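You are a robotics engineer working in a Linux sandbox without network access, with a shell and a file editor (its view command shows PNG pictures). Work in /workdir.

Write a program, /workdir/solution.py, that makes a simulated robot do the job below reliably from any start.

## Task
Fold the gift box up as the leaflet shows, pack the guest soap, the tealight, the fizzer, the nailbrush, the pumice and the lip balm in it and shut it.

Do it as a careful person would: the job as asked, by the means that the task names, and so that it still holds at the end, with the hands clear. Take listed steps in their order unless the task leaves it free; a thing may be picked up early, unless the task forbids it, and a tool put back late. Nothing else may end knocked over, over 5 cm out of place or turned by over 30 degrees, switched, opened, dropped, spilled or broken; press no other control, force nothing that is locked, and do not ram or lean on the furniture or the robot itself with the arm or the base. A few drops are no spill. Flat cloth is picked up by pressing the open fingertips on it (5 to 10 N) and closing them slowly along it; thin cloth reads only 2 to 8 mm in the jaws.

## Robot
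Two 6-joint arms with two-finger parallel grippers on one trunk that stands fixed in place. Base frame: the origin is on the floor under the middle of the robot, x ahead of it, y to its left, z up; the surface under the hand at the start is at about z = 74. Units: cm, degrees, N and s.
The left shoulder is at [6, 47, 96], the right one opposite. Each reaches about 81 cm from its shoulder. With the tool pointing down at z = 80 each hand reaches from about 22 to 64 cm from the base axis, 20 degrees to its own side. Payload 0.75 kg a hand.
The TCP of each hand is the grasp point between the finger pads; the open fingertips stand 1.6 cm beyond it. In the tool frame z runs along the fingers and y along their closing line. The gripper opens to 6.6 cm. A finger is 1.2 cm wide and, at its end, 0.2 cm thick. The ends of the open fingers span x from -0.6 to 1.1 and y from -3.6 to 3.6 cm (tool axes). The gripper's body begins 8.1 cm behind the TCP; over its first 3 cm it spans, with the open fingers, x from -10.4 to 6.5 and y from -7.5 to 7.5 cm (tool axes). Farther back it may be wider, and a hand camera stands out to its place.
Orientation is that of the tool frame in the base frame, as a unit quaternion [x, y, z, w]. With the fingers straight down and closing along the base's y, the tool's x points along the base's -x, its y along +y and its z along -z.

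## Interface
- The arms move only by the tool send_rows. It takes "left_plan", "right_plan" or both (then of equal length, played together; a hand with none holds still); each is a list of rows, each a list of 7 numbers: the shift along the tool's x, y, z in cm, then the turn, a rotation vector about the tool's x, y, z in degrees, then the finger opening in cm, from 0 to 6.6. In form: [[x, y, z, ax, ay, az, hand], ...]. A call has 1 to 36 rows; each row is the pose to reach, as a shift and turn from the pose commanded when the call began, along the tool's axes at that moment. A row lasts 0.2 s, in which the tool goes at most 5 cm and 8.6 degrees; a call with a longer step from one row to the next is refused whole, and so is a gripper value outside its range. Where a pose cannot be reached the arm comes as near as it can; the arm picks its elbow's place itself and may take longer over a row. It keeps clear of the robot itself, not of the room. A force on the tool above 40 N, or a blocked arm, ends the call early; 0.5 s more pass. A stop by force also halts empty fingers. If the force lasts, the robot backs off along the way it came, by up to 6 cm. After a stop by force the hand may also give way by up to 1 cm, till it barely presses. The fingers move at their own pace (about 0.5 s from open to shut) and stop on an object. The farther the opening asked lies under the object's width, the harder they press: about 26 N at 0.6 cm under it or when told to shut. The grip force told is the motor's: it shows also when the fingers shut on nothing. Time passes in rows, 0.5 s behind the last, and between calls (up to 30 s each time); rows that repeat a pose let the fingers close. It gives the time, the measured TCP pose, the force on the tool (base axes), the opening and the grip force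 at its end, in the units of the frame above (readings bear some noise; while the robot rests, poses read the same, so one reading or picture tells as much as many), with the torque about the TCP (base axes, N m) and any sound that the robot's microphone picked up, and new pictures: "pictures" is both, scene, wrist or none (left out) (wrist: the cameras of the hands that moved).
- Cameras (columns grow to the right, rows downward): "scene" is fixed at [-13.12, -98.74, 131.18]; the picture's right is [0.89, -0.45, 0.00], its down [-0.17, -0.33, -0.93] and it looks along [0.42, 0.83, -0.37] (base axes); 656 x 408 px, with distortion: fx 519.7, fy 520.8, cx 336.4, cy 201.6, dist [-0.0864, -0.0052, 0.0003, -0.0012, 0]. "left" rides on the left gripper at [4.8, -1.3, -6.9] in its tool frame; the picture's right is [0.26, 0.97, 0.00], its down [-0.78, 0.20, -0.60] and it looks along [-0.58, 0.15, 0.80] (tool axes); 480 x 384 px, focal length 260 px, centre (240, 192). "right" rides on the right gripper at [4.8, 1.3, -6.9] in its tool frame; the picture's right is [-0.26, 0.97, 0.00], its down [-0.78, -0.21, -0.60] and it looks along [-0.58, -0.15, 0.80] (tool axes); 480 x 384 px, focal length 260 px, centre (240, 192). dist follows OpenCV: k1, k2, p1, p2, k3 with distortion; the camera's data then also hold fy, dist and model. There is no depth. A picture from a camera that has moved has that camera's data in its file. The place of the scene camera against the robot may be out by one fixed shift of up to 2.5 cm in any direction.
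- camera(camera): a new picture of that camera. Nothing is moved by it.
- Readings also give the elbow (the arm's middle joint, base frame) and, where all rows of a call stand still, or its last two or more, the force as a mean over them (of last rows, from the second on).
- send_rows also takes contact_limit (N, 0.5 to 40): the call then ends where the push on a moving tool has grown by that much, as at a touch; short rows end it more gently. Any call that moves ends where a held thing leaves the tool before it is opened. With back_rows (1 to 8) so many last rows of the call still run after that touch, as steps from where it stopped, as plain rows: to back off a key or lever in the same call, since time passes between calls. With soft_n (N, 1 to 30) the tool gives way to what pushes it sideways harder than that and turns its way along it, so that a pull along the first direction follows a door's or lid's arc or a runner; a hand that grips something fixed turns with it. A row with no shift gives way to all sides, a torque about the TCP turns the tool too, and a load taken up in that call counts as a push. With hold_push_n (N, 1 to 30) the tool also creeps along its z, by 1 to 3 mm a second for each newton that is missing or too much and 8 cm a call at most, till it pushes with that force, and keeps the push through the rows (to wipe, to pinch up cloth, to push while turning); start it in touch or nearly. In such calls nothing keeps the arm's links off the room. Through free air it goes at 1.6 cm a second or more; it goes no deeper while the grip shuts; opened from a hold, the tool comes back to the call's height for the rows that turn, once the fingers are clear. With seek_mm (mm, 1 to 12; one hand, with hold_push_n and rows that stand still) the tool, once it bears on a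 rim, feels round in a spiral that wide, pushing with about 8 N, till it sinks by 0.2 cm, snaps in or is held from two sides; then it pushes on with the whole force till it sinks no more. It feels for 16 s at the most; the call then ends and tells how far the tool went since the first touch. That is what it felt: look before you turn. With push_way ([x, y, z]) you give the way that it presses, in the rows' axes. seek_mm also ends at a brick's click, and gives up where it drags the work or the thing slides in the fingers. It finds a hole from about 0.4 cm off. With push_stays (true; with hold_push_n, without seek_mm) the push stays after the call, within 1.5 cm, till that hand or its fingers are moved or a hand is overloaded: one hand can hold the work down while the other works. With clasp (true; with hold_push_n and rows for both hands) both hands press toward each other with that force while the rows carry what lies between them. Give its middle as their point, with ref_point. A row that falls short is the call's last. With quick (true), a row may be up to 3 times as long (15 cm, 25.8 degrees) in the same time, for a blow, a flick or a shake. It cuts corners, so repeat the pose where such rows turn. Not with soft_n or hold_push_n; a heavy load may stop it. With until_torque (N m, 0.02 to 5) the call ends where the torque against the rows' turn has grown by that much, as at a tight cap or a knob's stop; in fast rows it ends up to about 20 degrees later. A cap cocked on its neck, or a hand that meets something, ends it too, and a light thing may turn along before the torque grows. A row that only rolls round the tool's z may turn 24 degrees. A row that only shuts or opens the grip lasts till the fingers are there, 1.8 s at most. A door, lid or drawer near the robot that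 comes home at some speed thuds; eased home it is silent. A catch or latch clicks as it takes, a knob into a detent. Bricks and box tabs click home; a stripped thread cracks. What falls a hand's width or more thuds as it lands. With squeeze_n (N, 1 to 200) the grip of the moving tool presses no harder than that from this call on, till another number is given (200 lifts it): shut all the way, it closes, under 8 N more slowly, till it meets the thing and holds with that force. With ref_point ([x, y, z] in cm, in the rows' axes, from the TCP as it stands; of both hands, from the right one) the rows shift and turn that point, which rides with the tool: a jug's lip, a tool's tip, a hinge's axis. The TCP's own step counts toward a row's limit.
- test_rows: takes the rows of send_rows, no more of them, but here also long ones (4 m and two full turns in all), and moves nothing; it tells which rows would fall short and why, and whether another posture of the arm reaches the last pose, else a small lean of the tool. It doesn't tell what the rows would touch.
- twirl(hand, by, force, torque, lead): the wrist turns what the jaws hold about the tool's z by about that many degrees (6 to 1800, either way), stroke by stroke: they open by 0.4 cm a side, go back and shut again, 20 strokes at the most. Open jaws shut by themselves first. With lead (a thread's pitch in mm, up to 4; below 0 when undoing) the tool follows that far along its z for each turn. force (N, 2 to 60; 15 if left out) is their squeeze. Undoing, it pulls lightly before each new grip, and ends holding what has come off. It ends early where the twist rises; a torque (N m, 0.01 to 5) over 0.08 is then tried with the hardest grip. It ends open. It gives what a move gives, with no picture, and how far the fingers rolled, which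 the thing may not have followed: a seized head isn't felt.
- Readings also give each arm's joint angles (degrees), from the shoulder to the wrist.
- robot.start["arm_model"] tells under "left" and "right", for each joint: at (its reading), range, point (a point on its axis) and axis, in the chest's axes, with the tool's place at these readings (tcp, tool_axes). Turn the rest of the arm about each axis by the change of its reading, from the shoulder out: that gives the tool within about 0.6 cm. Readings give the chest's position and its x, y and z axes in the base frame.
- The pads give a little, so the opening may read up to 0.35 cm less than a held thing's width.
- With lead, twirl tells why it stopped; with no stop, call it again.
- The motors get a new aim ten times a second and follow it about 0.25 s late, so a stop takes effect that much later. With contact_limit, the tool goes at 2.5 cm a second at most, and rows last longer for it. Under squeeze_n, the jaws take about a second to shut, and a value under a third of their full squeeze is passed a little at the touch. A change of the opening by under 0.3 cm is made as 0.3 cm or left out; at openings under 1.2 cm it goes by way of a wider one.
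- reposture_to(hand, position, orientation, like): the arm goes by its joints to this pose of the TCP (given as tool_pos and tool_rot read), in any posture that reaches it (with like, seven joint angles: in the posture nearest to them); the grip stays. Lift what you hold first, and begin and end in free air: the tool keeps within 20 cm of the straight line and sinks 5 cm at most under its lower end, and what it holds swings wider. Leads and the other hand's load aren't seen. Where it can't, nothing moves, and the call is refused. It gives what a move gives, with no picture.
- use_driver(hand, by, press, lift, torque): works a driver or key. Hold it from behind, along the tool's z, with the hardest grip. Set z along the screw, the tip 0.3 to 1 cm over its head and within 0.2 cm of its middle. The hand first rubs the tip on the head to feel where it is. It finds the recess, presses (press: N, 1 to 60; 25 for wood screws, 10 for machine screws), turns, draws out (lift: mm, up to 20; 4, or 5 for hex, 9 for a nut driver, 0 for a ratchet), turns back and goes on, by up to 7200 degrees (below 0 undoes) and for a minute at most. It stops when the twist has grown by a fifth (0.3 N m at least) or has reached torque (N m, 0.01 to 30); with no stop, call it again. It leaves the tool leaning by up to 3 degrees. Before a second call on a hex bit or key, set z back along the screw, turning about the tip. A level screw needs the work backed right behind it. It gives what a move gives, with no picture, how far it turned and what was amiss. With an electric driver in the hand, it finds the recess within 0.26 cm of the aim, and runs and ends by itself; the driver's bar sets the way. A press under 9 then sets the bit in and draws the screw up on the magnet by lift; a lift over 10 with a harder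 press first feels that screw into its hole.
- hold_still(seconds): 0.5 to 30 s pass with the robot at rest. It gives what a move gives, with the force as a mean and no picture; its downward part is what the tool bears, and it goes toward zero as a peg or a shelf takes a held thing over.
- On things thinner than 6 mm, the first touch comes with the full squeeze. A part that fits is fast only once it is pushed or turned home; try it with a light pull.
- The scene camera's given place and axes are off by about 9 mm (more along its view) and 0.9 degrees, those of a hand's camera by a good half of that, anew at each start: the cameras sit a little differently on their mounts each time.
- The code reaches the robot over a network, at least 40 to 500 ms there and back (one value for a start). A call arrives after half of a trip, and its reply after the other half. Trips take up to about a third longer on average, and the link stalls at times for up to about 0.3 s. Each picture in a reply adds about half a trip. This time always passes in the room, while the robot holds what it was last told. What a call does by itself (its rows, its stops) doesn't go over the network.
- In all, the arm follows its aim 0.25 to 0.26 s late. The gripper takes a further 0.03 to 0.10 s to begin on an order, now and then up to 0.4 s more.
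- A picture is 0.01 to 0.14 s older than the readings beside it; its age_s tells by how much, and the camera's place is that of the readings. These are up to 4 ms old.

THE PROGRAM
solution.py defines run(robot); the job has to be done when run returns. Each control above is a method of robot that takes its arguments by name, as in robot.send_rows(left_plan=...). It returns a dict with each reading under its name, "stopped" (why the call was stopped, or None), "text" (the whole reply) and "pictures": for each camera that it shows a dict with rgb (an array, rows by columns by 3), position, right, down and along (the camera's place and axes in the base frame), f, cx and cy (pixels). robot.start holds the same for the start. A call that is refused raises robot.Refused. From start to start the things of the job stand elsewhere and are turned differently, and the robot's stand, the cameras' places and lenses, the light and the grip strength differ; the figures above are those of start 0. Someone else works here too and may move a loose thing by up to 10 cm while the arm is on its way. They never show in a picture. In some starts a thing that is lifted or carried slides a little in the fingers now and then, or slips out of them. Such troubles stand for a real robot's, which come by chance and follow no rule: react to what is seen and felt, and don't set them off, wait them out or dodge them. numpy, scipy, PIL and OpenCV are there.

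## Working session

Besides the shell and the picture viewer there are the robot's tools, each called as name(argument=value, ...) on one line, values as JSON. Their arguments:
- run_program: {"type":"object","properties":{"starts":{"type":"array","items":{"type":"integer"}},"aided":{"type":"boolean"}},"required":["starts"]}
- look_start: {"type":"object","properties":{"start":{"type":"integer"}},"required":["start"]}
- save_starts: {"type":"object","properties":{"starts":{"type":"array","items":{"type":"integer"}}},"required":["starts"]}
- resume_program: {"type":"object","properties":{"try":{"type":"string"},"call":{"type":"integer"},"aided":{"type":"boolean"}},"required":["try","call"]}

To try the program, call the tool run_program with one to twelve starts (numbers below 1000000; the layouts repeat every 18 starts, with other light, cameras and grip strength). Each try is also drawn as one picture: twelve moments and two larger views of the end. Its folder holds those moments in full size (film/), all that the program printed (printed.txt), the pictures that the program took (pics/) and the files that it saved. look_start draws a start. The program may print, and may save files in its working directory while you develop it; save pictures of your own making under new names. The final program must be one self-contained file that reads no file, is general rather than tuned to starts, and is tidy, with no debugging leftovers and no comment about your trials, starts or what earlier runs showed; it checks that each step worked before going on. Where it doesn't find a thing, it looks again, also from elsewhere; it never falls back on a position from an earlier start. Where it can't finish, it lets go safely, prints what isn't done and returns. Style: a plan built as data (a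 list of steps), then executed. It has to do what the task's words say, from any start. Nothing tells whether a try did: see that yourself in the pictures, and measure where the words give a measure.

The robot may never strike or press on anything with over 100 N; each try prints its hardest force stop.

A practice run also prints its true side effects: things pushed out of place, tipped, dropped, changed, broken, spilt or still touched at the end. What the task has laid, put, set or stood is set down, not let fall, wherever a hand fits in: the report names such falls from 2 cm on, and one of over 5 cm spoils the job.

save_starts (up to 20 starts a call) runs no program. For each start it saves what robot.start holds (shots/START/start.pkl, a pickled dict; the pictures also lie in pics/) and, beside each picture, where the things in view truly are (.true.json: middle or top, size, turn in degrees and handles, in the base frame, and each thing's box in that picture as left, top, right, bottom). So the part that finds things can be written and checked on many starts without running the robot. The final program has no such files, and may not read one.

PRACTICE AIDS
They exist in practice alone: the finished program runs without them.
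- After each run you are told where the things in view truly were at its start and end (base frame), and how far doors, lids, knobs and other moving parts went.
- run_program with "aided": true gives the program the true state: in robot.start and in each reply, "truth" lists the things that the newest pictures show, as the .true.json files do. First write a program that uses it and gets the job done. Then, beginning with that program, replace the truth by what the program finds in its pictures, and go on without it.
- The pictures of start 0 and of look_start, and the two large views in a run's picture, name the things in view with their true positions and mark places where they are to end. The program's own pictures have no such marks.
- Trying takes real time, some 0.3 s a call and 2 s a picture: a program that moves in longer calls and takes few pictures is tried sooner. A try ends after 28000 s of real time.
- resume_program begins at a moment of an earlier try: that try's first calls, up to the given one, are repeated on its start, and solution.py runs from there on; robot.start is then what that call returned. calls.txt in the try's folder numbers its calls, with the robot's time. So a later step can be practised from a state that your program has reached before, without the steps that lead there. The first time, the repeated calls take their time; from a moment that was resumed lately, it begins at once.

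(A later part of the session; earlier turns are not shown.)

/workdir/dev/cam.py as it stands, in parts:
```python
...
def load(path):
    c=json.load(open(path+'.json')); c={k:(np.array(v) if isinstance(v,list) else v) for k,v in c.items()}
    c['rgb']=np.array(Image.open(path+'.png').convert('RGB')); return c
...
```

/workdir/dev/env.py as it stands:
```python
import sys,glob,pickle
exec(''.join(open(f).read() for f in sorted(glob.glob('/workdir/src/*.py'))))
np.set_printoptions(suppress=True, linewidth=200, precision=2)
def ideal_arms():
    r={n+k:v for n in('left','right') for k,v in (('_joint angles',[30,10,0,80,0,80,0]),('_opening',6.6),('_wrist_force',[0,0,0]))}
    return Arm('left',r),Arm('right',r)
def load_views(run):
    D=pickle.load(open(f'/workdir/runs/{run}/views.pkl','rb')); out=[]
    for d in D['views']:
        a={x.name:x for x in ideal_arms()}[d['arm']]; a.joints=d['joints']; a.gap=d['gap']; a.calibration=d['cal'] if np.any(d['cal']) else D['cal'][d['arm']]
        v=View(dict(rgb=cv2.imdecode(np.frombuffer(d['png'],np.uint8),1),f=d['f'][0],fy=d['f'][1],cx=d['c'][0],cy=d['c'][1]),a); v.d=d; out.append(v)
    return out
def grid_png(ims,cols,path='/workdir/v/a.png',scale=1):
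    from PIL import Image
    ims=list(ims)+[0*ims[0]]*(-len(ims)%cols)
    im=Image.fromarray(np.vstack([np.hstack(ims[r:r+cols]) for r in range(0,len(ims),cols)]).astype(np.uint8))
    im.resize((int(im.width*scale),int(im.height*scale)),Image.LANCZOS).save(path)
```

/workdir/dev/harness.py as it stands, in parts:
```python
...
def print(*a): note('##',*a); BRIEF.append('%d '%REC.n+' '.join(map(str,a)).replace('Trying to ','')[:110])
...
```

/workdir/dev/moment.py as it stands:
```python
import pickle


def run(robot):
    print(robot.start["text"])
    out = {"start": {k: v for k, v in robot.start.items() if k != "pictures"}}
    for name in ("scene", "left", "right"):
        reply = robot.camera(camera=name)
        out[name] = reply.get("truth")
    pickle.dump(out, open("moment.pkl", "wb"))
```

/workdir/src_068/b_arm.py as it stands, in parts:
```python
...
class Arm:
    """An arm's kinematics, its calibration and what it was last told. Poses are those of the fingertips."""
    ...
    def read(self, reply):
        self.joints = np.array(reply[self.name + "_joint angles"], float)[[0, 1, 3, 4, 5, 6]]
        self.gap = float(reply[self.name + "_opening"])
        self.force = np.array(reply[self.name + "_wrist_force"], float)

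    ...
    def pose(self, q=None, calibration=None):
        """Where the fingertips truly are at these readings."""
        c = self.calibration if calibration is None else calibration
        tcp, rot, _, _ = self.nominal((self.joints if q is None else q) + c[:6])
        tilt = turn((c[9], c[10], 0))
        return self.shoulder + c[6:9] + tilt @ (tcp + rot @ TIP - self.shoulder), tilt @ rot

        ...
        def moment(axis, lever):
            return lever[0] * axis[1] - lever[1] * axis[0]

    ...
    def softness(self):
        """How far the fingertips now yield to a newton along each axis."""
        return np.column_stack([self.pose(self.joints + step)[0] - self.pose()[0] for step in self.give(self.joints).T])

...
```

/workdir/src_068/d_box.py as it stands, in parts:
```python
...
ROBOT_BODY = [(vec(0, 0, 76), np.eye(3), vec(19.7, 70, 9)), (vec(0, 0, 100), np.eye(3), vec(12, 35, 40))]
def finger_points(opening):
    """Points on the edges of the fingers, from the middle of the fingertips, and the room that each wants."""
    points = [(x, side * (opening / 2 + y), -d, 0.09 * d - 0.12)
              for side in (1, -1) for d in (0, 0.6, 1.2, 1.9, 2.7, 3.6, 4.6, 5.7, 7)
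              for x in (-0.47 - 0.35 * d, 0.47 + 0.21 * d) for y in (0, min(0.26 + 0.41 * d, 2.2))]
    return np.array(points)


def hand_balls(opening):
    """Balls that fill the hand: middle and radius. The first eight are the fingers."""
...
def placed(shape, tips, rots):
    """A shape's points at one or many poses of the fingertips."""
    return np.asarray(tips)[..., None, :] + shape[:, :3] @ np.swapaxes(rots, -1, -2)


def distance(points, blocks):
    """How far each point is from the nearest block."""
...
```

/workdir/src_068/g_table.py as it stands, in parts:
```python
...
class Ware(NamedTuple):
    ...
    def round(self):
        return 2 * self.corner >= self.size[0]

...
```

resume_program(try="068_start99", call=409, aided=true)

```text
start 99: the program ran to its end; ended at 1053 s after 3 calls; force stops 0; side effects: gift light is still touched; picture: runs/070_start99/film.png
truly, at the start (base frame, cm): gift box middle [44.5, -4.4, 74.1], turned 3.0 degrees; guest soap middle [66.4, 21.2, 74.9], turned 10.0 degrees; gift box inside top [44.5, -4.3, 74.3], turned 3.0 degrees; tealight middle [25.5, 22.1, 74.8], turned 41.0 degrees; fizzer middle [30.2, 35.8, 74.9], turned -24.0 degrees; nailbrush middle [48.6, -41.5, 74.9], turned -21.0 degrees; pumice middle [46.7, -35.0, 74.9], turned 10.0 degrees; lip balm middle [56.9, -35.1, 74.9], turned 30.0 degrees; gift box left back ear middle [32.4, 4.6, 74.1], turned to 0.0 degrees (shut 90.0, open 0.0); gift box left lid wing middle [32.9, 14.3, 74.1], turned to 0.0 degrees (shut 90.0, open 0.0); gift box back wall middle [43.9, 5.3, 74.1], turned to -0.0 degrees (shut 90.0, open 0.0); gift box lid middle [43.4, 14.6, 74.1], turned to 0.0 degrees (shut 90.0, open 0.0); gift box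 left side middle [33.0, -5.1, 74.1], turned to 0.0 degrees (shut 90.0, open 0.0); gift box inner wall middle [45.3, -19.5, 74.1], turned to 0.0 degrees (shut 90.0, open 0.0); gift box lid flap middle [42.9, 23.4, 74.1], turned to 0.0 degrees (shut 90.0, open 0.0); gift box wall top middle [45.2, -16.9, 74.1], turned to -0.0 degrees (shut 90.0, open 0.0)
truly, at the end (base frame, cm): gift box middle [40.4, -4.5, 74.1], turned 7.0 degrees; guest soap middle [35.3, -0.6, 75.2], turned 98.0 degrees; tealight middle [25.7, 22.1, 83.1], turned 42.0 degrees; fizzer middle [30.2, 35.8, 74.9], turned -24.0 degrees; nailbrush middle [48.6, -41.5, 74.9], turned -21.0 degrees; pumice middle [46.7, -35.0, 74.9], turned 10.0 degrees; lip balm middle [56.9, -35.1, 74.9], turned 30.0 degrees; gift box left lid wing middle [30.0, 10.3, 82.6], turned to 89.3 degrees (shut 90.0, open 0.0); gift box lid flap middle [38.0, 16.8, 87.2], turned to 69.2 degrees (shut 90.0, open 0.0); gift box lid middle [38.5, 12.2, 81.0], turned to 9.5 degrees (shut 90.0, open 0.0); gift box left back ear middle [33.2, 1.9, 76.4], turned to 87.3 degrees (shut 90.0, open 0.0); gift box back wall middle [39.4, 4.9, 75.4], turned to 30.6 degrees (shut 90.0, open 0.0); gift box right lid wing middle [47.3, 12.2, 82.5], turned to 90.5 degrees (shut 90.0, open 0.0); gift box right back ear middle [46.0, 3.5, 76.4], turned to 86.5 degrees (shut 90.0, open 0.0); gift box left side middle [31.4, -5.5, 76.5], turned to 91.5 degrees (shut 90.0, open 0.0); gift box right side middle [49.5, -3.4, 76.5], turned to 91.1 degrees (shut 90.0, open 0.0)
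truly, parts that move: gift box left back ear turns from 90 (shut) to 0 (open) degrees: 0 at the start, -78.8 to 168.9 on the way, 87.3 at the end; gift box left lid wing turns from 90 (shut) to 0 (open) degrees: 0 at the start, 0 to 171.1 on the way, 89.3 at the end; gift box back wall turns from 90 (shut) to 0 (open) degrees: -0 at the start, -0.1 to 90.6 on the way, 30.6 at the end; gift box lid turns from 90 (shut) to 0 (open) degrees: 0 at the start, -1.8 to 33.9 on the way, 9.5 at the end; gift box left side turns from 90 (shut) to 0 (open) degrees: 0 at the start, 0 to 160.9 on the way, 91.5 at the end; gift box inner wall turns from 90 (shut) to 0 (open) degrees: 0 at the start, -0.9 to 109.8 on the way, 98.7 at the end; gift box lid flap turns from 90 (shut) to 0 (open) degrees: 0 at the start, 0 to 125.9 on the way, 69.2 at the end; gift box wall top turns from 90 (shut) to 0 (open) degrees: -0 at the start, -1.3 to 98.6 on the way, 80.3 at the end
time: 1051.8
left_tool_pos: [25.63, 22.37, 84.12]
left_tool_rot: [0.844, 0.482, -0.211, 0.106]
left_wrist_force: [-0.4, -0.1, -5.7]
left_wrist_torque: [-0.07, -0.13, 0.0]
left_opening: 3.69
left_finger_force: 9.6
left_joint angles: [34.5, 9.0, 0.0, 130.6, 38.8, 47.1, -114.7]
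left_elbow: [14.7, 41.0, 124.69]
right_tool_pos: [40.74, -31.15, 109.76]
right_tool_rot: [-0.05, 0.99, 0.049, 0.126]
right_wrist_force: [1.1, 1.2, 0.3]
right_wrist_torque: [0.05, 0.0, -0.02]
right_opening: 6.57
right_finger_force: 0.1
right_joint angles: [24.6, -5.7, 0.0, 90.8, -0.1, 79.5, 18.7]
right_elbow: [8.71, -45.8, 126.41]
left joints allow a turn about the tool's z of: [60.0, -290.0]
chest position: [0.0, 0.01, 96.0]
chest axes: [[1.0, 0.0, 0.0], [0.0, 1.0, 0.0], [0.0, 0.0, 1.0]]
```

```bash
cd /workdir && cp solution.py dev/moment.py && cp final_068.py solution.py && ls -d runs/069* runs/070*
```

```text
runs/069_start99
runs/070_start99
```

```bash
cd /workdir && python - <<'E'
exec(open('/workdir/dev/env.py').read())
import pickle
m=pickle.load(open('runs/069_start99/moment.pkl','rb'))
a=Arm('left',m['start']); tip,rot=a.pose(); print(tip.round(1)); print(rot.round(2))
B=hand_balls(5.6); P=placed(B,tip,rot)
for p,r in zip(P,B[:,3]): print(p.round(1),r,'body %.1f table %.1f'%(distance(p[None],ROBOT_BODY)[0]-r,p[2]-r-74))
print(placed(finger_points(5.6),tip,rot)[:,2].min())
print(a.softness().round(3))
E
ls runs/069_start99/pics runs/069_start99/film
```

```text
[24.5 22.5 74.6]
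[[ 0.44  0.85 -0.28]
 [ 0.76 -0.52 -0.38]
 [-0.47 -0.05 -0.88]]
[27.6 21.1 75.3] 0.8 body 7.1 table 0.5
[22.  24.6 75.6] 0.8 body 1.5 table 0.8
[28.4 21.6 77.1] 1.4 body 7.3 table 1.7
[22.2 25.4 77.5] 1.4 body 1.1 table 2.1
[29.3 22.2 79.4] 2.0 body 7.6 table 3.4
[22.5 26.4 79.8] 2.0 body 0.8 table 3.8
[30.1 23.  81.7] 2.2 body 8.2 table 5.5
[23.1 27.3 82.1] 2.2 body 1.2 table 5.9
[22.8 29.4 84.9] 2.3 body 0.8 table 8.6
[25.2 28.  84.7] 2.3 body 3.2 table 8.4
[27.5 26.5 84.6] 2.3 body 5.5 table 8.3
[29.9 25.  84.5] 2.3 body 7.9 table 8.2
[32.3 23.6 84.3] 2.3 body 10.3 table 8.0
[24.  20.3 88.2] 3.0 body 2.3 table 11.2
[26.1 23.9 87.7] 2.5 body 4.4 table 11.2
[29.1 29.4 80.7] 2.6 body 6.8 table 4.1
[28.6 28.1 87.3] 3.7 body 5.5 table 9.6
[29.6 29.4 90.4] 3.5 body 7.8 table 12.9
[30.7 30.8 93.6] 3.5 body 10.4 table 16.1
74.2093269126751
[[ 0.16  0.03  0.03]
 [ 0.03  0.09 -0.03]
 [ 0.03 -0.03  0.04]]
runs/069_start99/film:
00_0s.png
01_40s.png
02_91s.png
03_132s.png
04_188s.png
05_262s.png
06_405s.png
07_570s.png
08_703s.png
09_824s.png
10_1017s.png
11_1076s.png

runs/069_start99/pics:
476_scene.json
476_scene.png
477_left.json
477_left.png
478_right.json
478_right.png
```

View /workdir/runs/069_start99/film.png

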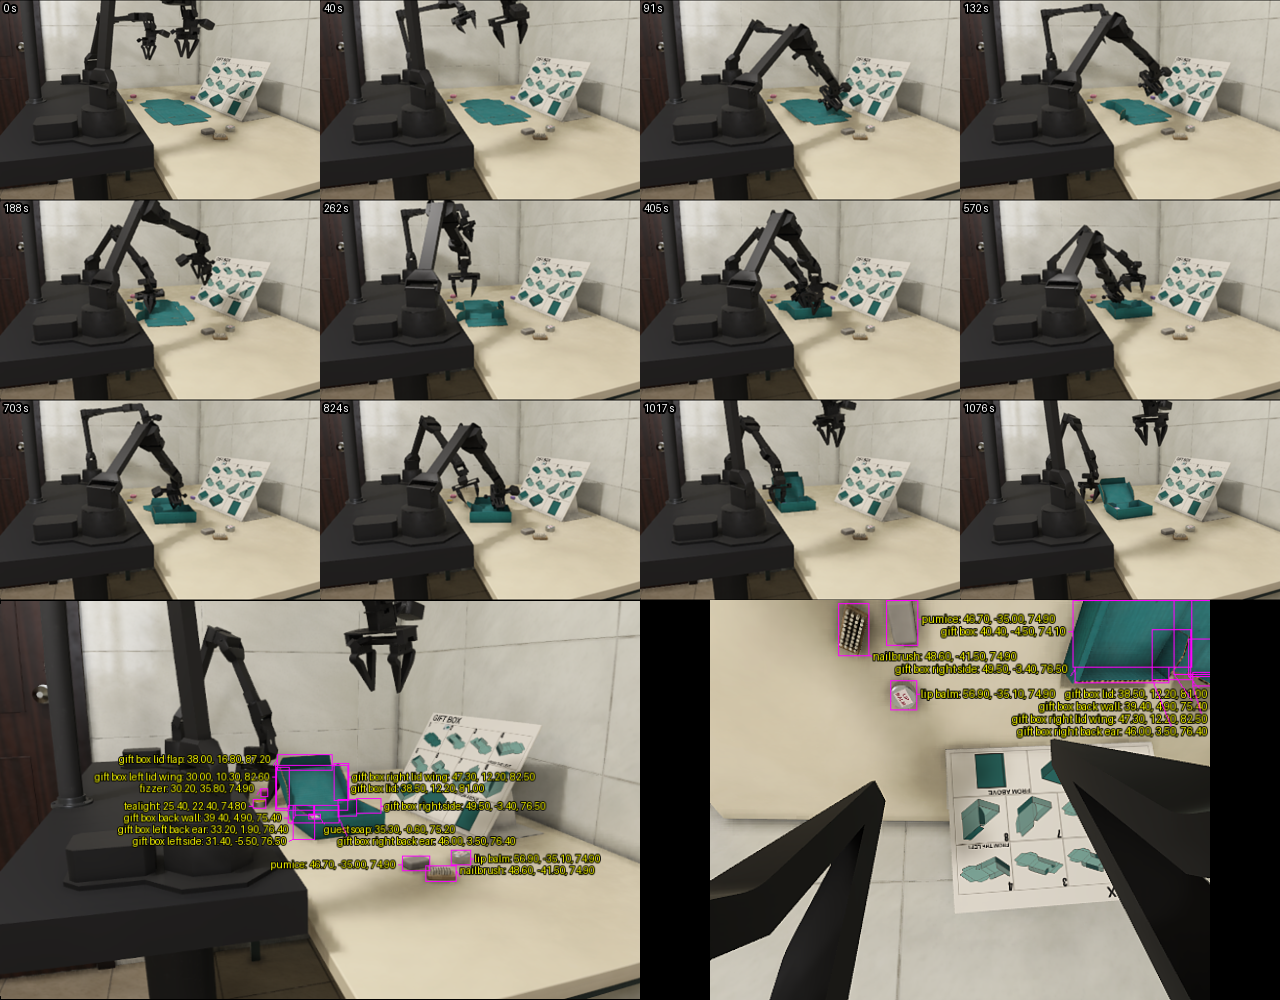

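```bash
cd /workdir && ls v | head -40; ls start0/pics; python - <<'E'
import cv2,glob,numpy as np
# find the wrist pictures that show most of the leaflet, sharply
best=[]
for f in glob.glob('runs/068_start*/pics/*.png')+glob.glob('runs/069*/pics/*.png'):
    if int(f.split('/')[-1][:3])>40 and '069' not in f: continue
    im=cv2.imread(f); h=cv2.cvtColor(im,cv2.COLOR_BGR2HSV)
    t=((h[...,0]>75)&(h[...,0]<100)&(h[...,1]>80)).astype(np.uint8)
    n,l,s,_=cv2.connectedComponentsWithStats(t)
    a=s[1:,4]; k=a[(a>250)&(a<6000)]
    if len(k)>=8: best.append((k.sum(),len(k),f))
for b in sorted(best)[-6:]: print(b)
E
```

```text
a.png
b.png
calib2.pkl
dry_all.txt
scenes0.png
scenes1.png
000_left.json
000_left.png
000_right.json
000_right.png
000_scene.json
000_scene.png
```

```bash
cd /workdir && python - <<'E'
import cv2,numpy as np
im=cv2.imread('runs/069_start99/pics/476_scene.png'); print(im.shape)
a=cv2.resize(im[90:280,410:580],None,fx=5,fy=5,interpolation=cv2.INTER_CUBIC)
b=cv2.imread('runs/069_start99/pics/478_right.png'); b=cv2.resize(cv2.rotate(b[120:310,200:440],cv2.ROTATE_180),None,fx=5,fy=5,interpolation=cv2.INTER_CUBIC)
cv2.imwrite('v/a.png',np.hstack([a,b[:950,:1000]]))
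E
```

```text
(408, 656, 3)
```

View /workdir/v/a.png

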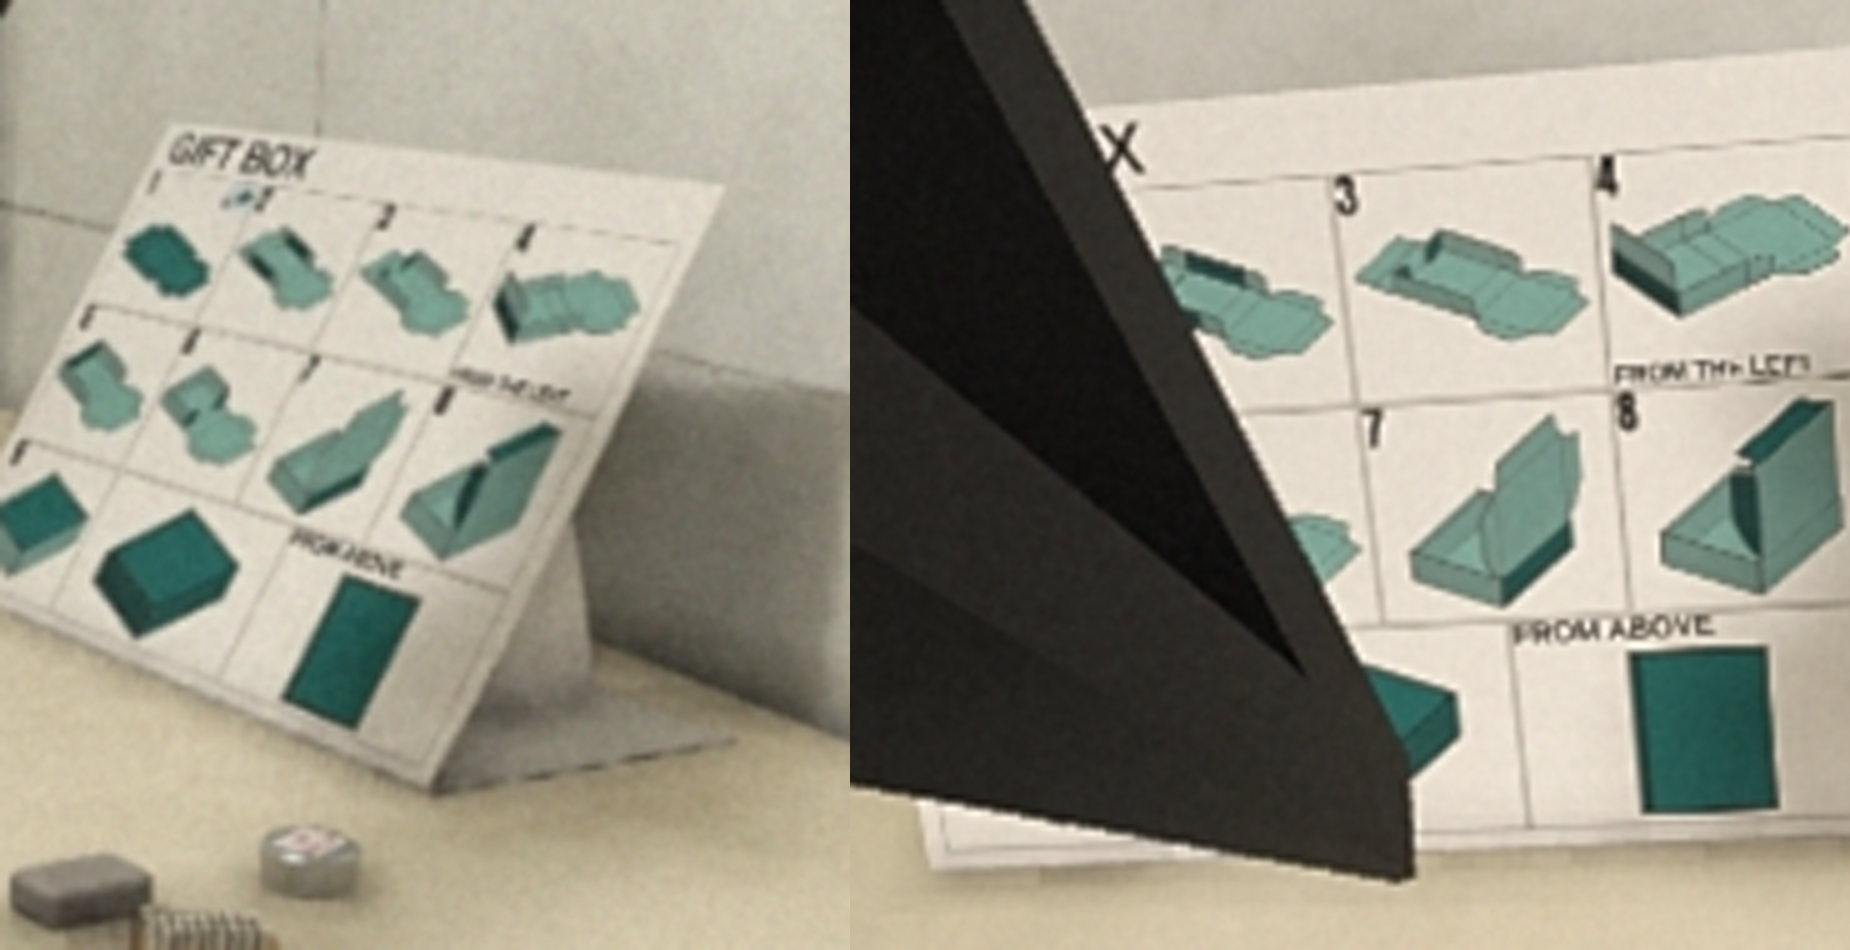

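```bash
cd /workdir && sed -n 44,100p src/i_folds.py; echo ...; sed -n 172,228p src/i_folds.py
```

```text
def prying(box, panel, along, hinge, push, overhang):
    """A finger slides up to a flat panel's edge, sinks its pad below it, pushes on it, lifts it and lets it down.
    Where the edge hangs over that of the table, the finger sinks without being pressed."""
    length, away = PANELS[panel].length, 1.3
    out = box.bent({hinge: 0, panel: 0}).frame(panel)[1][:, 0]
    edge = box.on(panel, length, along, -CARD / 2) * (1, 1, 0) + TABLE * UP
    lever = (edge - box.frame(hinge)[0]) @ out
    down, sink = (5, 5) if overhang else (2, 20)
    touches = [Touch(edge + away * out + 6 * UP, box), Touch(edge + away * out + UP, box),
               Touch(edge + away * out, box, -6 * UP), Touch(edge + 0.6 * out, box, -(down + 1) * UP - 4 * out),
               *(Touch(edge, box, -force * UP - push * out) for force in (down, sink, down))]
    for a in (4, 8, 12, 17, 24, 32):
        state = box.bent({hinge: box.angles[hinge] + a})
        point = edge + state.on(panel, length, along) - box.on(panel, length, along)
        touches.append(Touch(point, state, (torque(hinge, a) / lever + 4 - down - push * sin(a)) * UP - push * out,
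                             pitch=turn(min(1.5 * a, 15) * np.cross(UP, out))))
    touches += [touches[-1]._replace(force=NONE), Touch(point + (away + 1.2) * out, box),
                Touch(edge + (away + 0.2) * out + 2 * UP, box)]
    touches = [touch._replace(opening=WIDE_OPEN) for touch in touches]
    return Stroke(touches, ramps(-out, (5,)), -out, (panel,))


def bending(box, panel, along, under, angle):
    """A finger gets so far under a panel's raised edge, carries it up and over, and goes back."""
    length, begin = PANELS[panel].length, box.angles[panel]
    out = box.bent({panel: 0}).frame(panel)[1][:, 0]

    def at(a, share=1.0):
        state = box.bent({panel: a})
        normal = state.frame(panel)[1][:, 2]
        if a < 90:
            point = state.on(panel, length, along, -CARD / 2)
            return Touch(point - UP * min(under, point[2] - TABLE - 0.1), state, share * torque(panel, a, begin) / length * normal)
        return Touch(state.on(panel, length - under, along, -CARD / 2), state,
                     share * torque(panel, a, begin) / (length - under + 0.3) * normal, normal)

    first = at(min(begin, 89), 0).point
    start = [Touch(first + 1.5 * out + 6 * UP, box), Touch(first + 1.5 * out, box), Touch(first, box, -5 * out)]
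    over = [at(a) for a in (30, 45, 60, 75) if a > begin + 5] + [at(a) for a in np.linspace(90, angle, 5)]
    back = [at(angle - 25, 0.5), at(angle - 50, 0.2), at(angle - 80, 0), at(angle - 100, 0)]
    back.append(back[-1]._replace(point=back[-1].point + 5 * UP))
    touches = [touch._replace(opening=WIDE_OPEN) for touch in start + over + back]
    return Stroke(touches, ramps(-out, (8, 14, 20, 28), (0, -12, 12)), -out, (panel,))


def sweeping(box, ear, angle):
    """Shut fingers push an ear round its upright crease, low and far out so that its side stays, and go back."""
    side, radius = PANELS[ear].parent, PANELS[ear].length - 1.3

    def at(a, away=0.0, push=1.0):
        state = box.bent({ear: a})
        crease, axes = state.frame(ear)
        point = crease + radius * axes[:, 0] - (CARD / 2 + away) * axes[:, 2]
        return Touch(point - 0.9 * UP, state, push * torque(ear, a, begin) / radius * axes[:, 2], axes[:, 2], span=1.8)

...

def on_flap(box, lid, flap, away=0.0):
    """Shut fingers with the flap's end on their back, where it can slide."""
    state, rest, length = box.bent({"back wall": 90, "lid": lid, "flap": flap}), box.angles["flap"], PANELS["flap"].length
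    end = state.on("flap", length, 0, -CARD / 2)
    below = min(np.interp(flap, (rest, 100), (0.8, 1.6)), end[2] - TABLE - 5.1)
    return Touch(end + box.way(0, 0.35 * below - away, 0.3 * away - below), state,
                 (not away) * torque("flap", flap, rest) / length * box.way(0, 0.95, 0.3), box.way(0, 1))


def under_lid(box, wall, lid, force, away=0.0):
    """Shut fingers with the lid's end on their back."""
    state = box.bent({"back wall": wall, "lid": lid})
    point = state.on("lid", PANELS["lid"].length, 0, -CARD / 2) + box.way(0, away - 1, -2.3)
    return Touch(np.maximum(point, (-np.inf, -np.inf, TABLE + 0.1)), state, force * state.frame("lid")[1][:, 2])


def hoisting(box, wing):
    """The fingers take a wing and swing the lid up by it, so that the back wall's crease bends and not the lid's."""
    facing = box.way(1, 0)

    def at(wall, opening, out=2.2, force=0.0):
        state = box.bent({"back wall": wall, "lid": box.angles["lid"] + force})
        axes = state.frame("lid")[1]
        return Touch(state.on(wing, out, 1.2) - facing * opening / 2, state, force * (axes[:, 2] + axes[:, 0]), -UP, opening,
                     turn(0.5 * wall * facing))

    begin = box.angles["back wall"]
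    touches = [at(begin, 3, 8), at(begin, 3), at(begin, 0.01)]
    touches += [at(wall, 0.01, force=2.5) for wall in np.linspace(begin + 8, 62, 6)]
    touches += [at(48, 0.01), at(32, 0.01), at(32, 3), at(32, 3, 8)]
    return Stroke(touches, ramps(facing, (0,), spins=range(-35, 36, 5)), facing, (wing,))


def uprighting(box):
    """The way up from where the lid rests: under its end and down its face, till the back wall stands."""
    wall, lid = box.angles["back wall"], box.angles["lid"]
    first = under_lid(box, wall, lid, 0, 3.5) if wall + lid < 60 else on_lid(box, wall, lid, 11.5, 0, 2)
    touches = [first._replace(point=first.point + box.way(0, 2, 8)), first]
    touches += [under_lid(box, slope - lid - 4, lid + 4, 1.5) for slope in (40, 54) if slope > wall + lid + 4]
    touches += [on_lid(box, slope - lid - 6, lid + 6, reach, force)
                for slope, reach, force in ((68, 11.5, 2), (78, 9, 2.5), (86, 7, 3)) if slope > wall + lid + 6]
    return touches + [on_lid(box, 90, lid + 10, 5, 4), on_lid(box, 90, max(lid + 14, 25), 4.5, 6)]


def raising(box):
    """Shut fingers raise the lid till the back wall stands, and let it sink back."""
    touches = uprighting(box)
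    touches += [on_lid(box, 75, 8, 7, 1), on_lid(box, 62, 6, 11.5, 0), under_lid(box, 42, 5, 0, 3)]
    touches.append(touches[-1]._replace(point=touches[-1].point + box.way(0, 2, 8)))
    return Stroke(touches, pointers((46, 52, 58), box.way(0, -1), 30), UP, ("lid", "flap"))


def steadying(box, x, force, states):
    """Shut fingers that press on the front wall's top from outside."""
    return Stroke(bearing(box, box.point(x, -7.25, 5.0), 5, force, states), pointers((32, 38, 44), box.way(0, 1), 45))
```

```bash
cd /workdir && cat src/f_track.py | sed -n 1,165p
```

```text
# ---------------------------------------------------------------- following the box in pictures

def is_cut(name, a, b):
    """Whether a panel's edge between two corners is a cut and no crease."""
    creases = [other.crease for other in PANELS.values() if other.parent == name] + [PANELS[name].crease]
    return not any(np.linalg.norm(np.cross(c - a, unit(b - a))) < 0.01 and np.linalg.norm(c - (a + b) / 2) < 1
                   for c in creases)


def edge_samples():
    """Points on the edges of both faces of each panel, the ways out and along there, the panel's number, and
    whether the edge is a cut."""
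    samples = [(a + (b - a) * t + face * UP, normal, unit(b - a), (k, is_cut(name, a, b), 0))
               for k, (name, panel) in enumerate(PANELS.items()) for a, b, normal in panel.edges()
               for count in [int(np.linalg.norm(b - a) / 0.6)] for t in (np.arange(count) + 0.5) / max(count, 1)
               for face in (CARD / 2, -CARD / 2)]
    points, outward, along, kind = np.array(samples).transpose(1, 0, 2)
    return points, outward, along, kind[:, 0].astype(int), kind[:, 1] > 0


def panel_planes():
    """Nine planes round each panel: their normals, a point on each, and whether it is a cut edge."""
    planes = []
    for name, panel in PANELS.items():
        own = [(normal, a, is_cut(name, a, b)) for a, b, normal in panel.edges()]
        own += [(face * UP, panel.crease + face * UP * CARD / 2, False) for face in (1, -1)]
        planes.append(own + own[-1:] * (9 - len(own)))
    return [np.array([[plane[k] for plane in own] for own in planes]) for k in range(3)]


EDGE_POINTS, EDGE_OUTWARD, EDGE_ALONG, EDGE_OWNER, EDGE_CUT = edge_samples()
PLANE_NORMALS, PLANE_POINTS, PLANE_CUT = panel_planes()
STATES = [[rolled(wall, fold) for wall in range(0, 71, 5) for fold in range(0, 141, 10)] + [rolled(89, 179)],
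          [{"back wall": wall, "lid": lid} for wall in range(0, 91, 3) for lid in range(-4, 97, 4)],
          *([{name: angle} for angle in range(-60 if "ear" in name else 0, 125, 2)]
            for name in PANELS if name.endswith(("side", "ear", "wing", "flap")))]


def edges_of(names):
    return np.flatnonzero(np.isin(EDGE_OWNER, [list(PANELS).index(name) for name in names]))


def edge_points(box, chosen):
    """Some edge samples in the base frame, and their panels' turns."""
    shifts, rots = (np.array(part)[EDGE_OWNER[chosen]] for part in zip(*map(box.carry, PANELS)))
    return shifts + np.einsum("nij,nj->ni", rots, EDGE_POINTS[chosen]), rots


def shoot(box, eye, rays):
    """How many of its lengths each ray goes till it meets the box, and whether it meets a printed face."""
    shifts, rots = map(np.array, zip(*map(box.carry, PANELS)))
    normals = np.einsum("pij,pkj->kpi", rots, PLANE_NORMALS)
    ahead = np.sum(normals * (shifts + np.einsum("pij,pkj->kpi", rots, PLANE_POINTS) - eye), -1)
    rate = normals @ rays.T
    meet = ahead[..., None] / np.where(np.abs(rate) < 1e-9, 1e-9, rate)
    entering = np.where(rate < 0, meet, -np.inf)
    enter = entering.max(0)
    depth = np.where((enter < np.where(rate < 0, np.inf, meet).min(0)) & (enter > 0), enter, np.inf)
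    first = depth.argmin(0)
    plane = entering[:, first, np.arange(len(rays))].argmax(0)
    return depth.min(0), np.isfinite(depth.min(0)) & ~PLANE_CUT[first, plane]


def outline(view, box, chosen, camera):
    """Those edge samples at which the picture should show a printed face end: numbers, pixels and ways out."""
    points, rots = edge_points(box, chosen)
    outward, along = (np.einsum("nij,nj->ni", rots, ways[chosen]) for ways in (EDGE_OUTWARD, EDGE_ALONG))
    pixels, normals = view.across(points, outward, along, camera)
    keep = np.all([view.lookup(view.hidden, pixels + k * normals, 1.0) < 0.1 for k in (-3, 3)], 0)
    keep[keep] = shoot(box, camera[0], points[keep] - camera[0])[0] > 0.995
    chosen, pixels, normals = chosen[keep], pixels[keep], normals[keep]
    inner, outer = (shoot(box, camera[0], view.rays(pixels + k * normals, camera))[1] for k in (-0.7, 0.7))
    keep = inner != outer
    return chosen[keep], pixels[keep], (normals * np.where(inner, 1, -1)[:, None])[keep]


def face_ends(view, pixels, normals, window):
    """How sharply a printed face ends near each pixel, and how far along the normal."""
    steps = np.arange(-window - 1.5, window + 1.51, 0.5)
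    ray = pixels[:, None] + normals[:, None] * steps[None, :, None]
    level = np.mean([view.lookup(view.teal, ray + k * (normals[:, None, ::-1] * (1, -1))) for k in (-2, 0, 2)], 0)
    fall = (level[:, :-4] - level[:, 4:]) * (view.lookup(view.hidden, ray[:, 2:-2], 1.0) < 0.1)
    peak = 1 + (np.minimum(fall, 0.45) + 0.05 * fall - 0.15 * np.abs(steps[2:-2]) / window)[:, 1:-1].argmax(1)
    near = np.clip(peak[:, None] + np.arange(-3, 4), 0, fall.shape[1] - 1)
    weight = np.maximum(np.take_along_axis(fall, near, 1), 1e-3) ** 2
    return np.sqrt(weight.max(1)), np.sum(weight * steps[2 + near], 1) / weight.sum(1)


def agreement(view, box, shown, moving):
    """How well a picture bears out the area that some panels cover and the cut edges of the moving ones, in pixels."""
    mask = np.zeros(view.card.shape, np.uint8)
    for name in shown:
        corners = np.clip(view.project(box.corners(name)) - 0.5, -2000, 2000)
        cv2.fillConvexPoly(mask, np.round(corners * 8).astype(np.int32), 1, cv2.LINE_8, 3)
    chosen = edges_of(moving)[::2]
    chosen = chosen[EDGE_CUT[chosen]]
    points, rots = edge_points(box, chosen)
    points, sight = points - rots[:, :, 2] * CARD / 2, view.camera[0] - points
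    facing = np.einsum("nij,nj,ni->n", rots, EDGE_OUTWARD[chosen], sight) / np.linalg.norm(sight, axis=1) ** 3
    areas = 0.6 * CARD * view.focal[0] ** 2 * np.maximum(facing, 0)
    areas *= shoot(box, view.camera[0], points - view.camera[0])[0] > 0.995
    return np.sum(view.evidence[mask > 0]) + areas @ view.lookup(view.cuts, view.project(points))


def scan(view, box, doubts, states):
    """Of some states of a few creases, the one within their doubts that a picture bears out best by far, or none."""
    creases = list(states[0])
    lost = {name for crease, doubt in doubts.items() if doubt > 12 and crease not in creases for name in family(crease)}
    shown = [name for name in PANELS if name not in lost]
    moving = [name for name in family(creases[0]) if name not in lost]
    states = [state for state in states if all(abs(state[name] - box.angles[name]) <= doubts[name] + 2 for name in creases)]
    if not (moving and states):
        return {}
    boxes = [box.bent(state) for state in states]
    scores = np.array([agreement(view, bent, shown, moving) for bent in boxes])
    ends = np.array([[bent.on(name, PANELS[name].length) for name in creases] for bent in boxes])
    rivals = np.linalg.norm(ends - ends[scores.argmax()], axis=-1).max(1) > 1.1 * len(creases)
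    return states[scores.argmax()] if scores.max() > scores[rivals].max(initial=-np.inf) + 30 else {}


def refine(view, box, doubts, shift, windows):
    """Fit the place and the creases that are in doubt by a few degrees to a picture.
    Gives the box, the doubts that are left and the share of its outline that fits."""
    lost = {name for crease, doubt in doubts.items() if doubt > 12 for name in family(crease)}
    free = [name for name, doubt in doubts.items() if doubt > 0 and name not in lost]
    chosen = edges_of([name for name in PANELS if name not in lost])
    pivot = box.point(0, 0)

    def state(x):
        tilt = turn((x[4], x[5], 0))
        return (Box(x[:3], box.angles | dict(zip(free, x[6:]))),
                (pivot + tilt @ (view.camera[0] - pivot) + x[3] * UP, tilt @ view.camera[1]))

    x = mean = vec(*box.place, 0, 0, 0, *(box.angles[name] for name in free))
    spread = vec(shift, shift, 3 * shift, 0.2, 0.5, 0.5, *(doubts[name] for name in free))
    for window in windows:
        seen, pixels, normals = outline(view, state(x)[0], chosen, state(x)[1])
        sharp, offset = face_ends(view, pixels, normals, window)
        found = sharp > 0.25
        if found.sum() < 12:
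            return box, doubts, 0.0
        target = (pixels + normals * offset[:, None])[found]

        def miss(values):
            now, camera = state(values)
            return np.sum((view.project(edge_points(now, seen[found])[0], camera) - target) * normals[found], 1)

        x, covariance = solve(miss, x, mean, spread, 2.5, max(window / 4, 1), 2)
    left = dict(zip(free, np.sqrt(np.diag(covariance))[6:]))
    return state(x)[0], doubts | left, np.sum(np.abs(miss(x)) < 1.3) / max(len(seen), 30)


def track(view, box, doubts, shift):
    """Fit the box to a picture, from a place that may be out by a shift and creases that are in doubt.
    Gives the box, the doubts that are left and the share of its outline that fits."""
    box, doubts = refine(view, box, doubts, shift, (18, 12, 7, 4))[0], dict(doubts)
    for states in STATES:
        if max(doubts[name] for name in states[0]) > 12:
            angles = scan(view, box, doubts, states)
            box, doubts = box.bent(angles), doubts | dict.fromkeys(angles, 4.5)
    return refine(view, box, doubts, shift, (8, 5, 3, 3))
```

```bash
cd /workdir && cat dev/harness.py dev/build.py; sed -n 60,80p dev/dry.py; grep -h "glance" runs/067_start8[6-9]/log.txt | grep "BW" | cut -c1-150 | head -14
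```

```text
import pickle, base64, zlib, time, traceback, builtins
np.set_printoptions(suppress=True, linewidth=200, precision=2)
LOG=[]; VIEWS=[]; OFF=np.zeros(3); ASSIST=False; UNTIL=None; STEPS=None; BRIEF=[]; STEP=-1; SPY=()
def note(*a): LOG.append('%d %.0f '%(REC.n,REC.t)+' '.join(map(str,a)))
def print(*a): note('##',*a); BRIEF.append('%d '%REC.n+' '.join(map(str,a)).replace('Trying to ','')[:110])
def tname(p): return p.replace(' wing',' lid wing').replace('flap','lid flap')
ab=lambda k:''.join(w[0] for w in k.split()).upper() if ' ' in k else k
class Rec:
    def __init__(s, robot, n0=0):
        s.robot=robot; s.start=robot.start; s.Refused=robot.Refused; s.log=[]; s.n=n0; s.truth={}; s.fresh={}; s.hands=None; s.t=0; s._old={}
        s.eat(robot.start)
    def eat(s, r):
        s.t=r.get('time',s.t)
        if r.get('truth') and r.get('pictures'):
            s.fresh={t['name'].replace('gift box ',''):t for t in r['truth']}; s.truth.update(s.fresh)
    def __getattr__(s, k):
        f=getattr(s.robot,k)
        def g(**kw):
            spy=k=='send_rows' and STEP in SPY
            if spy: kw['pictures']='both'
            try: r=f(**kw)
            except s.Refused as e: note('REFUSED',k,e); raise
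            s.n+=1; s.eat(r)
            e=dict(n=s.n,call=k,kw=kw,reply={a:b for a,b in r.items() if a not in('pictures','truth')},pics=list(r.get('pictures',{})))
            if s.hands is not None: e['arms']={a.name:dict(aim=a.aim.copy(),cal=a.calibration.copy(),drag=a.drag.copy()) for a in s.hands.arms}
            s.log.append(e)
            x=[l for l in r.get('text','').split('\n') if l and (not l.startswith(('left','right','time','chest','taken','stops so','stopped')) or 'reach' in l)]
            if r.get('stopped') or x: note('!!',(r.get('stopped') or '')[:90],x)
            if spy and s.hands is not None: note('spy',s.news(),s.where())
            return r
        return g
    def where(s):
        t=s.truth.get('gift box')
        if not t: return ''
        p=vec(*t['centre'][:2],t['yaw'])+OFF; R=rot_z(p[2])
        return 'box %s '%p.round(1)+' '.join('%s %s F%s'%(a.name[0],((a.pose(np.array(s.log[-1]['reply'][a.name+'_joint angles'])[[0,1,3,4,5,6]])[0]-vec(*p[:2],74))@R).round(1),(np.array(s.log[-1]['reply'][a.name+'_wrist_force'])@R).round()) for a in s.hands.arms)
    def news(s):
        now={ab(k):'%.0f'%(t['now']+0.01) for k,t in sorted(s.fresh.items()) if 'now' in t}
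        out=' '.join('%s=%s'%(k,v) for k,v in now.items() if abs(float(s._old.get(k,0))-float(v))>0.9); s._old.update(now); return out
def true_box(b):
    t=REC.fresh.get('gift box'); place=vec(*t['centre'][:2],t['yaw'])+OFF if t else None
    return place,{p:REC.fresh[tname(p)]['now'] for p in PANELS if 'now' in REC.fresh.get(tname(p),{})}
_view=Hands.view
def _logged(self,arm):
    v=_view(self,arm)
    VIEWS.append(dict(n=REC.n,arm=arm.name,joints=arm.joints.copy(),gap=arm.gap,cal=arm.calibration.copy(),png=cv2.imencode('.png',v.rgb)[1].tobytes(),f=v.focal,c=v.centre,truth=dict(REC.truth),fresh=list(REC.fresh),off=OFF.copy(),other=self.other(arm).joints.copy()))
    return v
Hands.view=_logged
_track=track; SHARES=[]
def track(*a):
    r=_track(*a); SHARES.append(round(r[2],2)); return r
_glance=Bench.glance
def glance(b,arm,search=False):
    before=b.box; doubts=dict(b.doubts); SHARES.clear(); ok=_glance(b,arm,search)
    VIEWS[-1].update(prior=(before.place,before.angles,doubts),post=(b.box.place,b.box.angles,dict(b.doubts)),search=search)
    place,ang=true_box(b); s='glance %s%s #%d %s'%(arm.name[0],'*'*search,len(VIEWS)-1,SHARES)
    s+=' '+' '.join('%s=%.0f~%.0f'%(ab(p),b.box.angles[p],b.doubts[p]) for p in PANELS if doubts[p]>4 or abs(b.box.angles[p]-before.angles[p])>3)
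    if place is not None:
        e=wrap(b.box.place-place); bad={p:a for p,a in ang.items() if abs(a-b.box.angles[p])>5}
        s+=' err %s | %s'%(e.round(1),REC.news())
        if bad: s+=' BAD '+' '.join('%s %.0f/%.0f'%(ab(p),b.box.angles[p],a) for p,a in bad.items())
        if ASSIST:
            if np.hypot(*e[:2])>0.7 or abs(e[2])>2.5: b.box=b.box.at(place); s+=' SETPLACE'
            bad|={p:a for p,a in ang.items() if b.doubts[p]>4.9}
            b.box=b.box.bent(bad); b.doubts|={p:2.0 for p in bad}; ok=True
    else: s+=' at %s'%b.box.place.round(1)
    note(s); return ok
Bench.glance=glance
_shift=Bench.shift
def shift(b,place): note('shift',b.box.place.round(1),'->',place.round(1)); _shift(b,place)
Bench.shift=shift
_prep=Bench.prepare
def prepare(b,make,liked):
    arm,T=_prep(b,make,liked); note('prepared',arm.name,'q',arm.aim.round(),'hold',b.holder[0].aim.round()); return arm,T
Bench.prepare=prepare
_miss=Bench.miss
def miss(b,arm,stroke,touch):
    m=_miss(b,arm,stroke,touch); note('   miss',(m@rot_z(b.box.place[2])).round(2),'F',(arm.force@rot_z(b.box.place[2])).round()); return m
Bench.miss=miss
_sight=sight_ware
def sight_ware(b,views,name,*a):
    r=_sight(b,views,name,*a); t=REC.fresh.get(name); VIEWS[-1]['ware']=name
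    note('sight #%d'%(len(VIEWS)-1),name,r,b.wares.get(name),t and (vec(*t['centre'][:2],t['yaw'])+OFF).round(1)); return r
_held=Haul.held_by
def held_by(h,arm): note('gap %.2f of %.1f'%(arm.gap,h.width)); return _held(h,arm)
Haul.held_by=held_by
def checkpoint(b,name,index):
    h=b.holder and (b.hands.arms.index(b.holder[0]),[(t.point,t.force) for t in b.holder[1].touches],tuple(b.holder[1][1:]),b.holder[2])
    st=dict(n=REC.n,arms=[dict(a.__dict__) for a in b.hands.arms],place=b.box.place,angles=b.box.angles,holder=h,depth=list(b.depth.values()),off=OFF.copy(),index=index,first=FIRST,
        rest={k:v for k,v in b.__dict__.items() if k not in('hands','box','holder','depth')})
    pickle.dump(st,open('ck_%s.pkl'%name,'wb'))
def begin(robot):
    global REC,FIRST
    sts=[pickle.loads(zlib.decompress(base64.b64decode(s))) for s in STATE]
    now=np.array([np.array(robot.start[n+'_joint angles'])[[0,1,3,4,5,6]] for n in('left','right')])
    st=min(sts,key=lambda s:np.abs(np.array([a['joints'] for a in s['arms']])-now).sum()) if sts and robot.start['time']>1 else None
    REC=Rec(robot,st['n'] if st else 0); hands=Hands(REC); REC.hands=hands; b=Bench(hands)
    if st:
        for a,d in zip(hands.arms,st['arms']): a.__dict__.update(d)
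        b.__dict__.update(st['rest']); b.box=Box(st['place'],st['angles']); b.depth=dict(zip(hands.arms,st['depth'])); OFF[:]=st['off']; FIRST=st['first']
        if st['holder']:
            i,t,rest,held=st['holder']; b.holder=hands.arms[i],Stroke([Touch(p,b.box,f) for p,f in t],*rest),held
    return b,st
def save(b):
    pickle.dump(REC.log,open('log.pkl','wb')); open('log.txt','w').write('\n'.join(LOG)+'\n')
    pickle.dump(dict(views=VIEWS,cal={a.name:a.calibration for a in b.hands.arms}),open('views.pkl','wb'))
    builtins.print('\n'.join(BRIEF[-5:]))
def run(robot):
    global FIRST,STEP
    t0=time.time(); b,st=begin(robot); k=-1
    try:
        if not st:
            if not attempt(b,Step('find',chart_table)): return
            FIRST=b.box.place; VIEWS[0]['place']=FIRST; g=REC.truth.get('gift box')
            if g: OFF[:]=wrap(FIRST-vec(*g['centre'][:2],g['yaw']))
            note('charted',FIRST,'off',OFF,'edge',b.edge,'leaflet',b.leaflet[0],{n[:3]:p.round(1).tolist() for n,p in b.wares.items()})
        plan=make_plan(Box(FIRST))
        for k in range(st['index'] if st else 0,min(st['index']+STEPS,len(plan)) if st and STEPS else UNTIL or len(plan)):
            STEP=k; checkpoint(b,str(k),k); note('== step',k,plan[k].what)
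            if not attempt(b,plan[k],TRIES): break
        else: k+=1; checkpoint(b,str(k),k)
        attempt(b,Step('clear',finish),1)
    except Exception: print(traceback.format_exc()[-700:]); BRIEF.append(LOG[-1][-400:])
    finally:
        BRIEF.append('reached step %d, call %d, t %.0f, real %.0f'%(k,REC.n,REC.t,time.time()-t0)); save(b)
TRIES=9
# usage: build.py "python settings or file" [run:checkpoint ...]
import sys,glob,base64,zlib,pickle,os
src=''.join(open(f).read() for f in sorted(glob.glob('/workdir/src/*.py')))
state=[]
for a in sys.argv[2:]:
    run,ck=a.split(':'); raw=open(f'/workdir/runs/{run}/ck_{ck}.pkl','rb').read(); state.append(base64.b64encode(zlib.compress(raw)).decode())
    print(run,'resume call',pickle.loads(raw)['n'])
extra=open(sys.argv[1]).read() if os.path.exists(sys.argv[1]) else sys.argv[1]
out=src+'\nSTATE=%r\n'%state+open('/workdir/dev/harness.py').read()+'\n'+extra+'\n'
compile(out,'solution.py','exec'); open('/workdir/solution.py','w').write(out)
                    out.append('FAIL '+buf.getvalue().strip().split(': ',1)[-1][-70:]); buf.truncate(0); buf.seek(0)
                    if s.action is not pack: break
    except Exception: out.append(traceback.format_exc()[-600:])
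    return '%d (%.0f,%.0f,%.0f) e%.0f %s  T%.0f P%d cpu%.0f'%(k,*g['centre'][:2],g['yaw']%360,b.edge,' '.join(out).replace(' |','|'),f.rows*0.2,f.pics,time.time()-t0)
if __name__=='__main__':
    with Pool(2) as p:
        for r in p.imap(one,[int(a) for a in sys.argv[1:]] or range(18)): print(r,flush=True)
326 784 glance r* #81 [np.float64(0.68)] BW=23~2 err [ 0.   0.  -0.2] | LS=90 BAD WT 90/80 IW 89/98 LFE 82/90
337 815 glance r* #84 [np.float64(0.84)] BW=40~2 lid=11~2 err [ 0.1 -0.   0.4] | lid=11 LF=65 BAD WT 91/80 IW 90/98 LFE 82/90
340 823 glance l #85 [np.float64(0.47)]  err [ 0.  -0.   0.4] | BW=40 FW=90 RLW=89 BAD WT 91/80 IW 90/98
359 867 glance l #90 [np.float64(0.88)]  err [ 0.2  0.1 -0.1] | BW=39 lid=10 BAD WT 91/80 IW 90/98 LFE 82/90
446 1099 glance r* #120 [np.float64(0.88)] BW=89~2 lid=91~2 err [-0.   0.2  0.1] | BW=88 LBE=89 lid=95 RBE=90 RS=90 BAD WT 90/81 LBE 84/89
399 966 glance r* #95 [np.float64(0.71)] BW=16~2 lid=4~3 err [ 0.3  0.1 -0.5] | LS=90 BAD WT 89/80 IW 89/99
410 998 glance r* #98 [np.float64(0.82)] BW=39~2 lid=14~2 err [ 0.3  0.1 -0.6] | LS=89 BAD WT 89/80 IW 89/99
418 1019 glance l #100 [np.float64(0.8)]  err [ 0.1  0.2 -0.3] | BW=40 LBE=85 lid=12 BAD WT 89/80 IW 89/99
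457 1112 glance r #114 [np.float64(0.9)]  err [-0.1  0.   0.2] | BW=39 BAD WT 89/80 IW 89/99
508 1240 glance r* #129 [np.float64(0.99)] FW=92~2 BW=89~3 lid=89~3 err [-0.   0.4 -0.3] | BW=88 LBE=89 LS=90 lid=95 BAD lid 89/95
349 944 glance r* #80 [np.float64(0.94)] RS=92~2 BW=18~2 lid=3~3 err [0.1 0.1 0.3] | LBE=86 LS=91 BAD WT 89/80 IW 89/99
360 978 glance r* #83 [np.float64(0.83)] BW=41~2 lid=10~2 err [-0.2  0.1  0.3] | FW=91 BAD WT 89/80 IW 89/99
368 996 glance l #85 [np.float64(0.85)]  err [-0.2  0.2  0.8] | BW=40 LBE=87 lid=11 BAD WT 89/80 IW 89/99
382 1030 glance l #90 [np.float64(0.92)]  err [-0.3  0.3  0.5] | BW=39 BAD WT 89/80 IW 89/99
```

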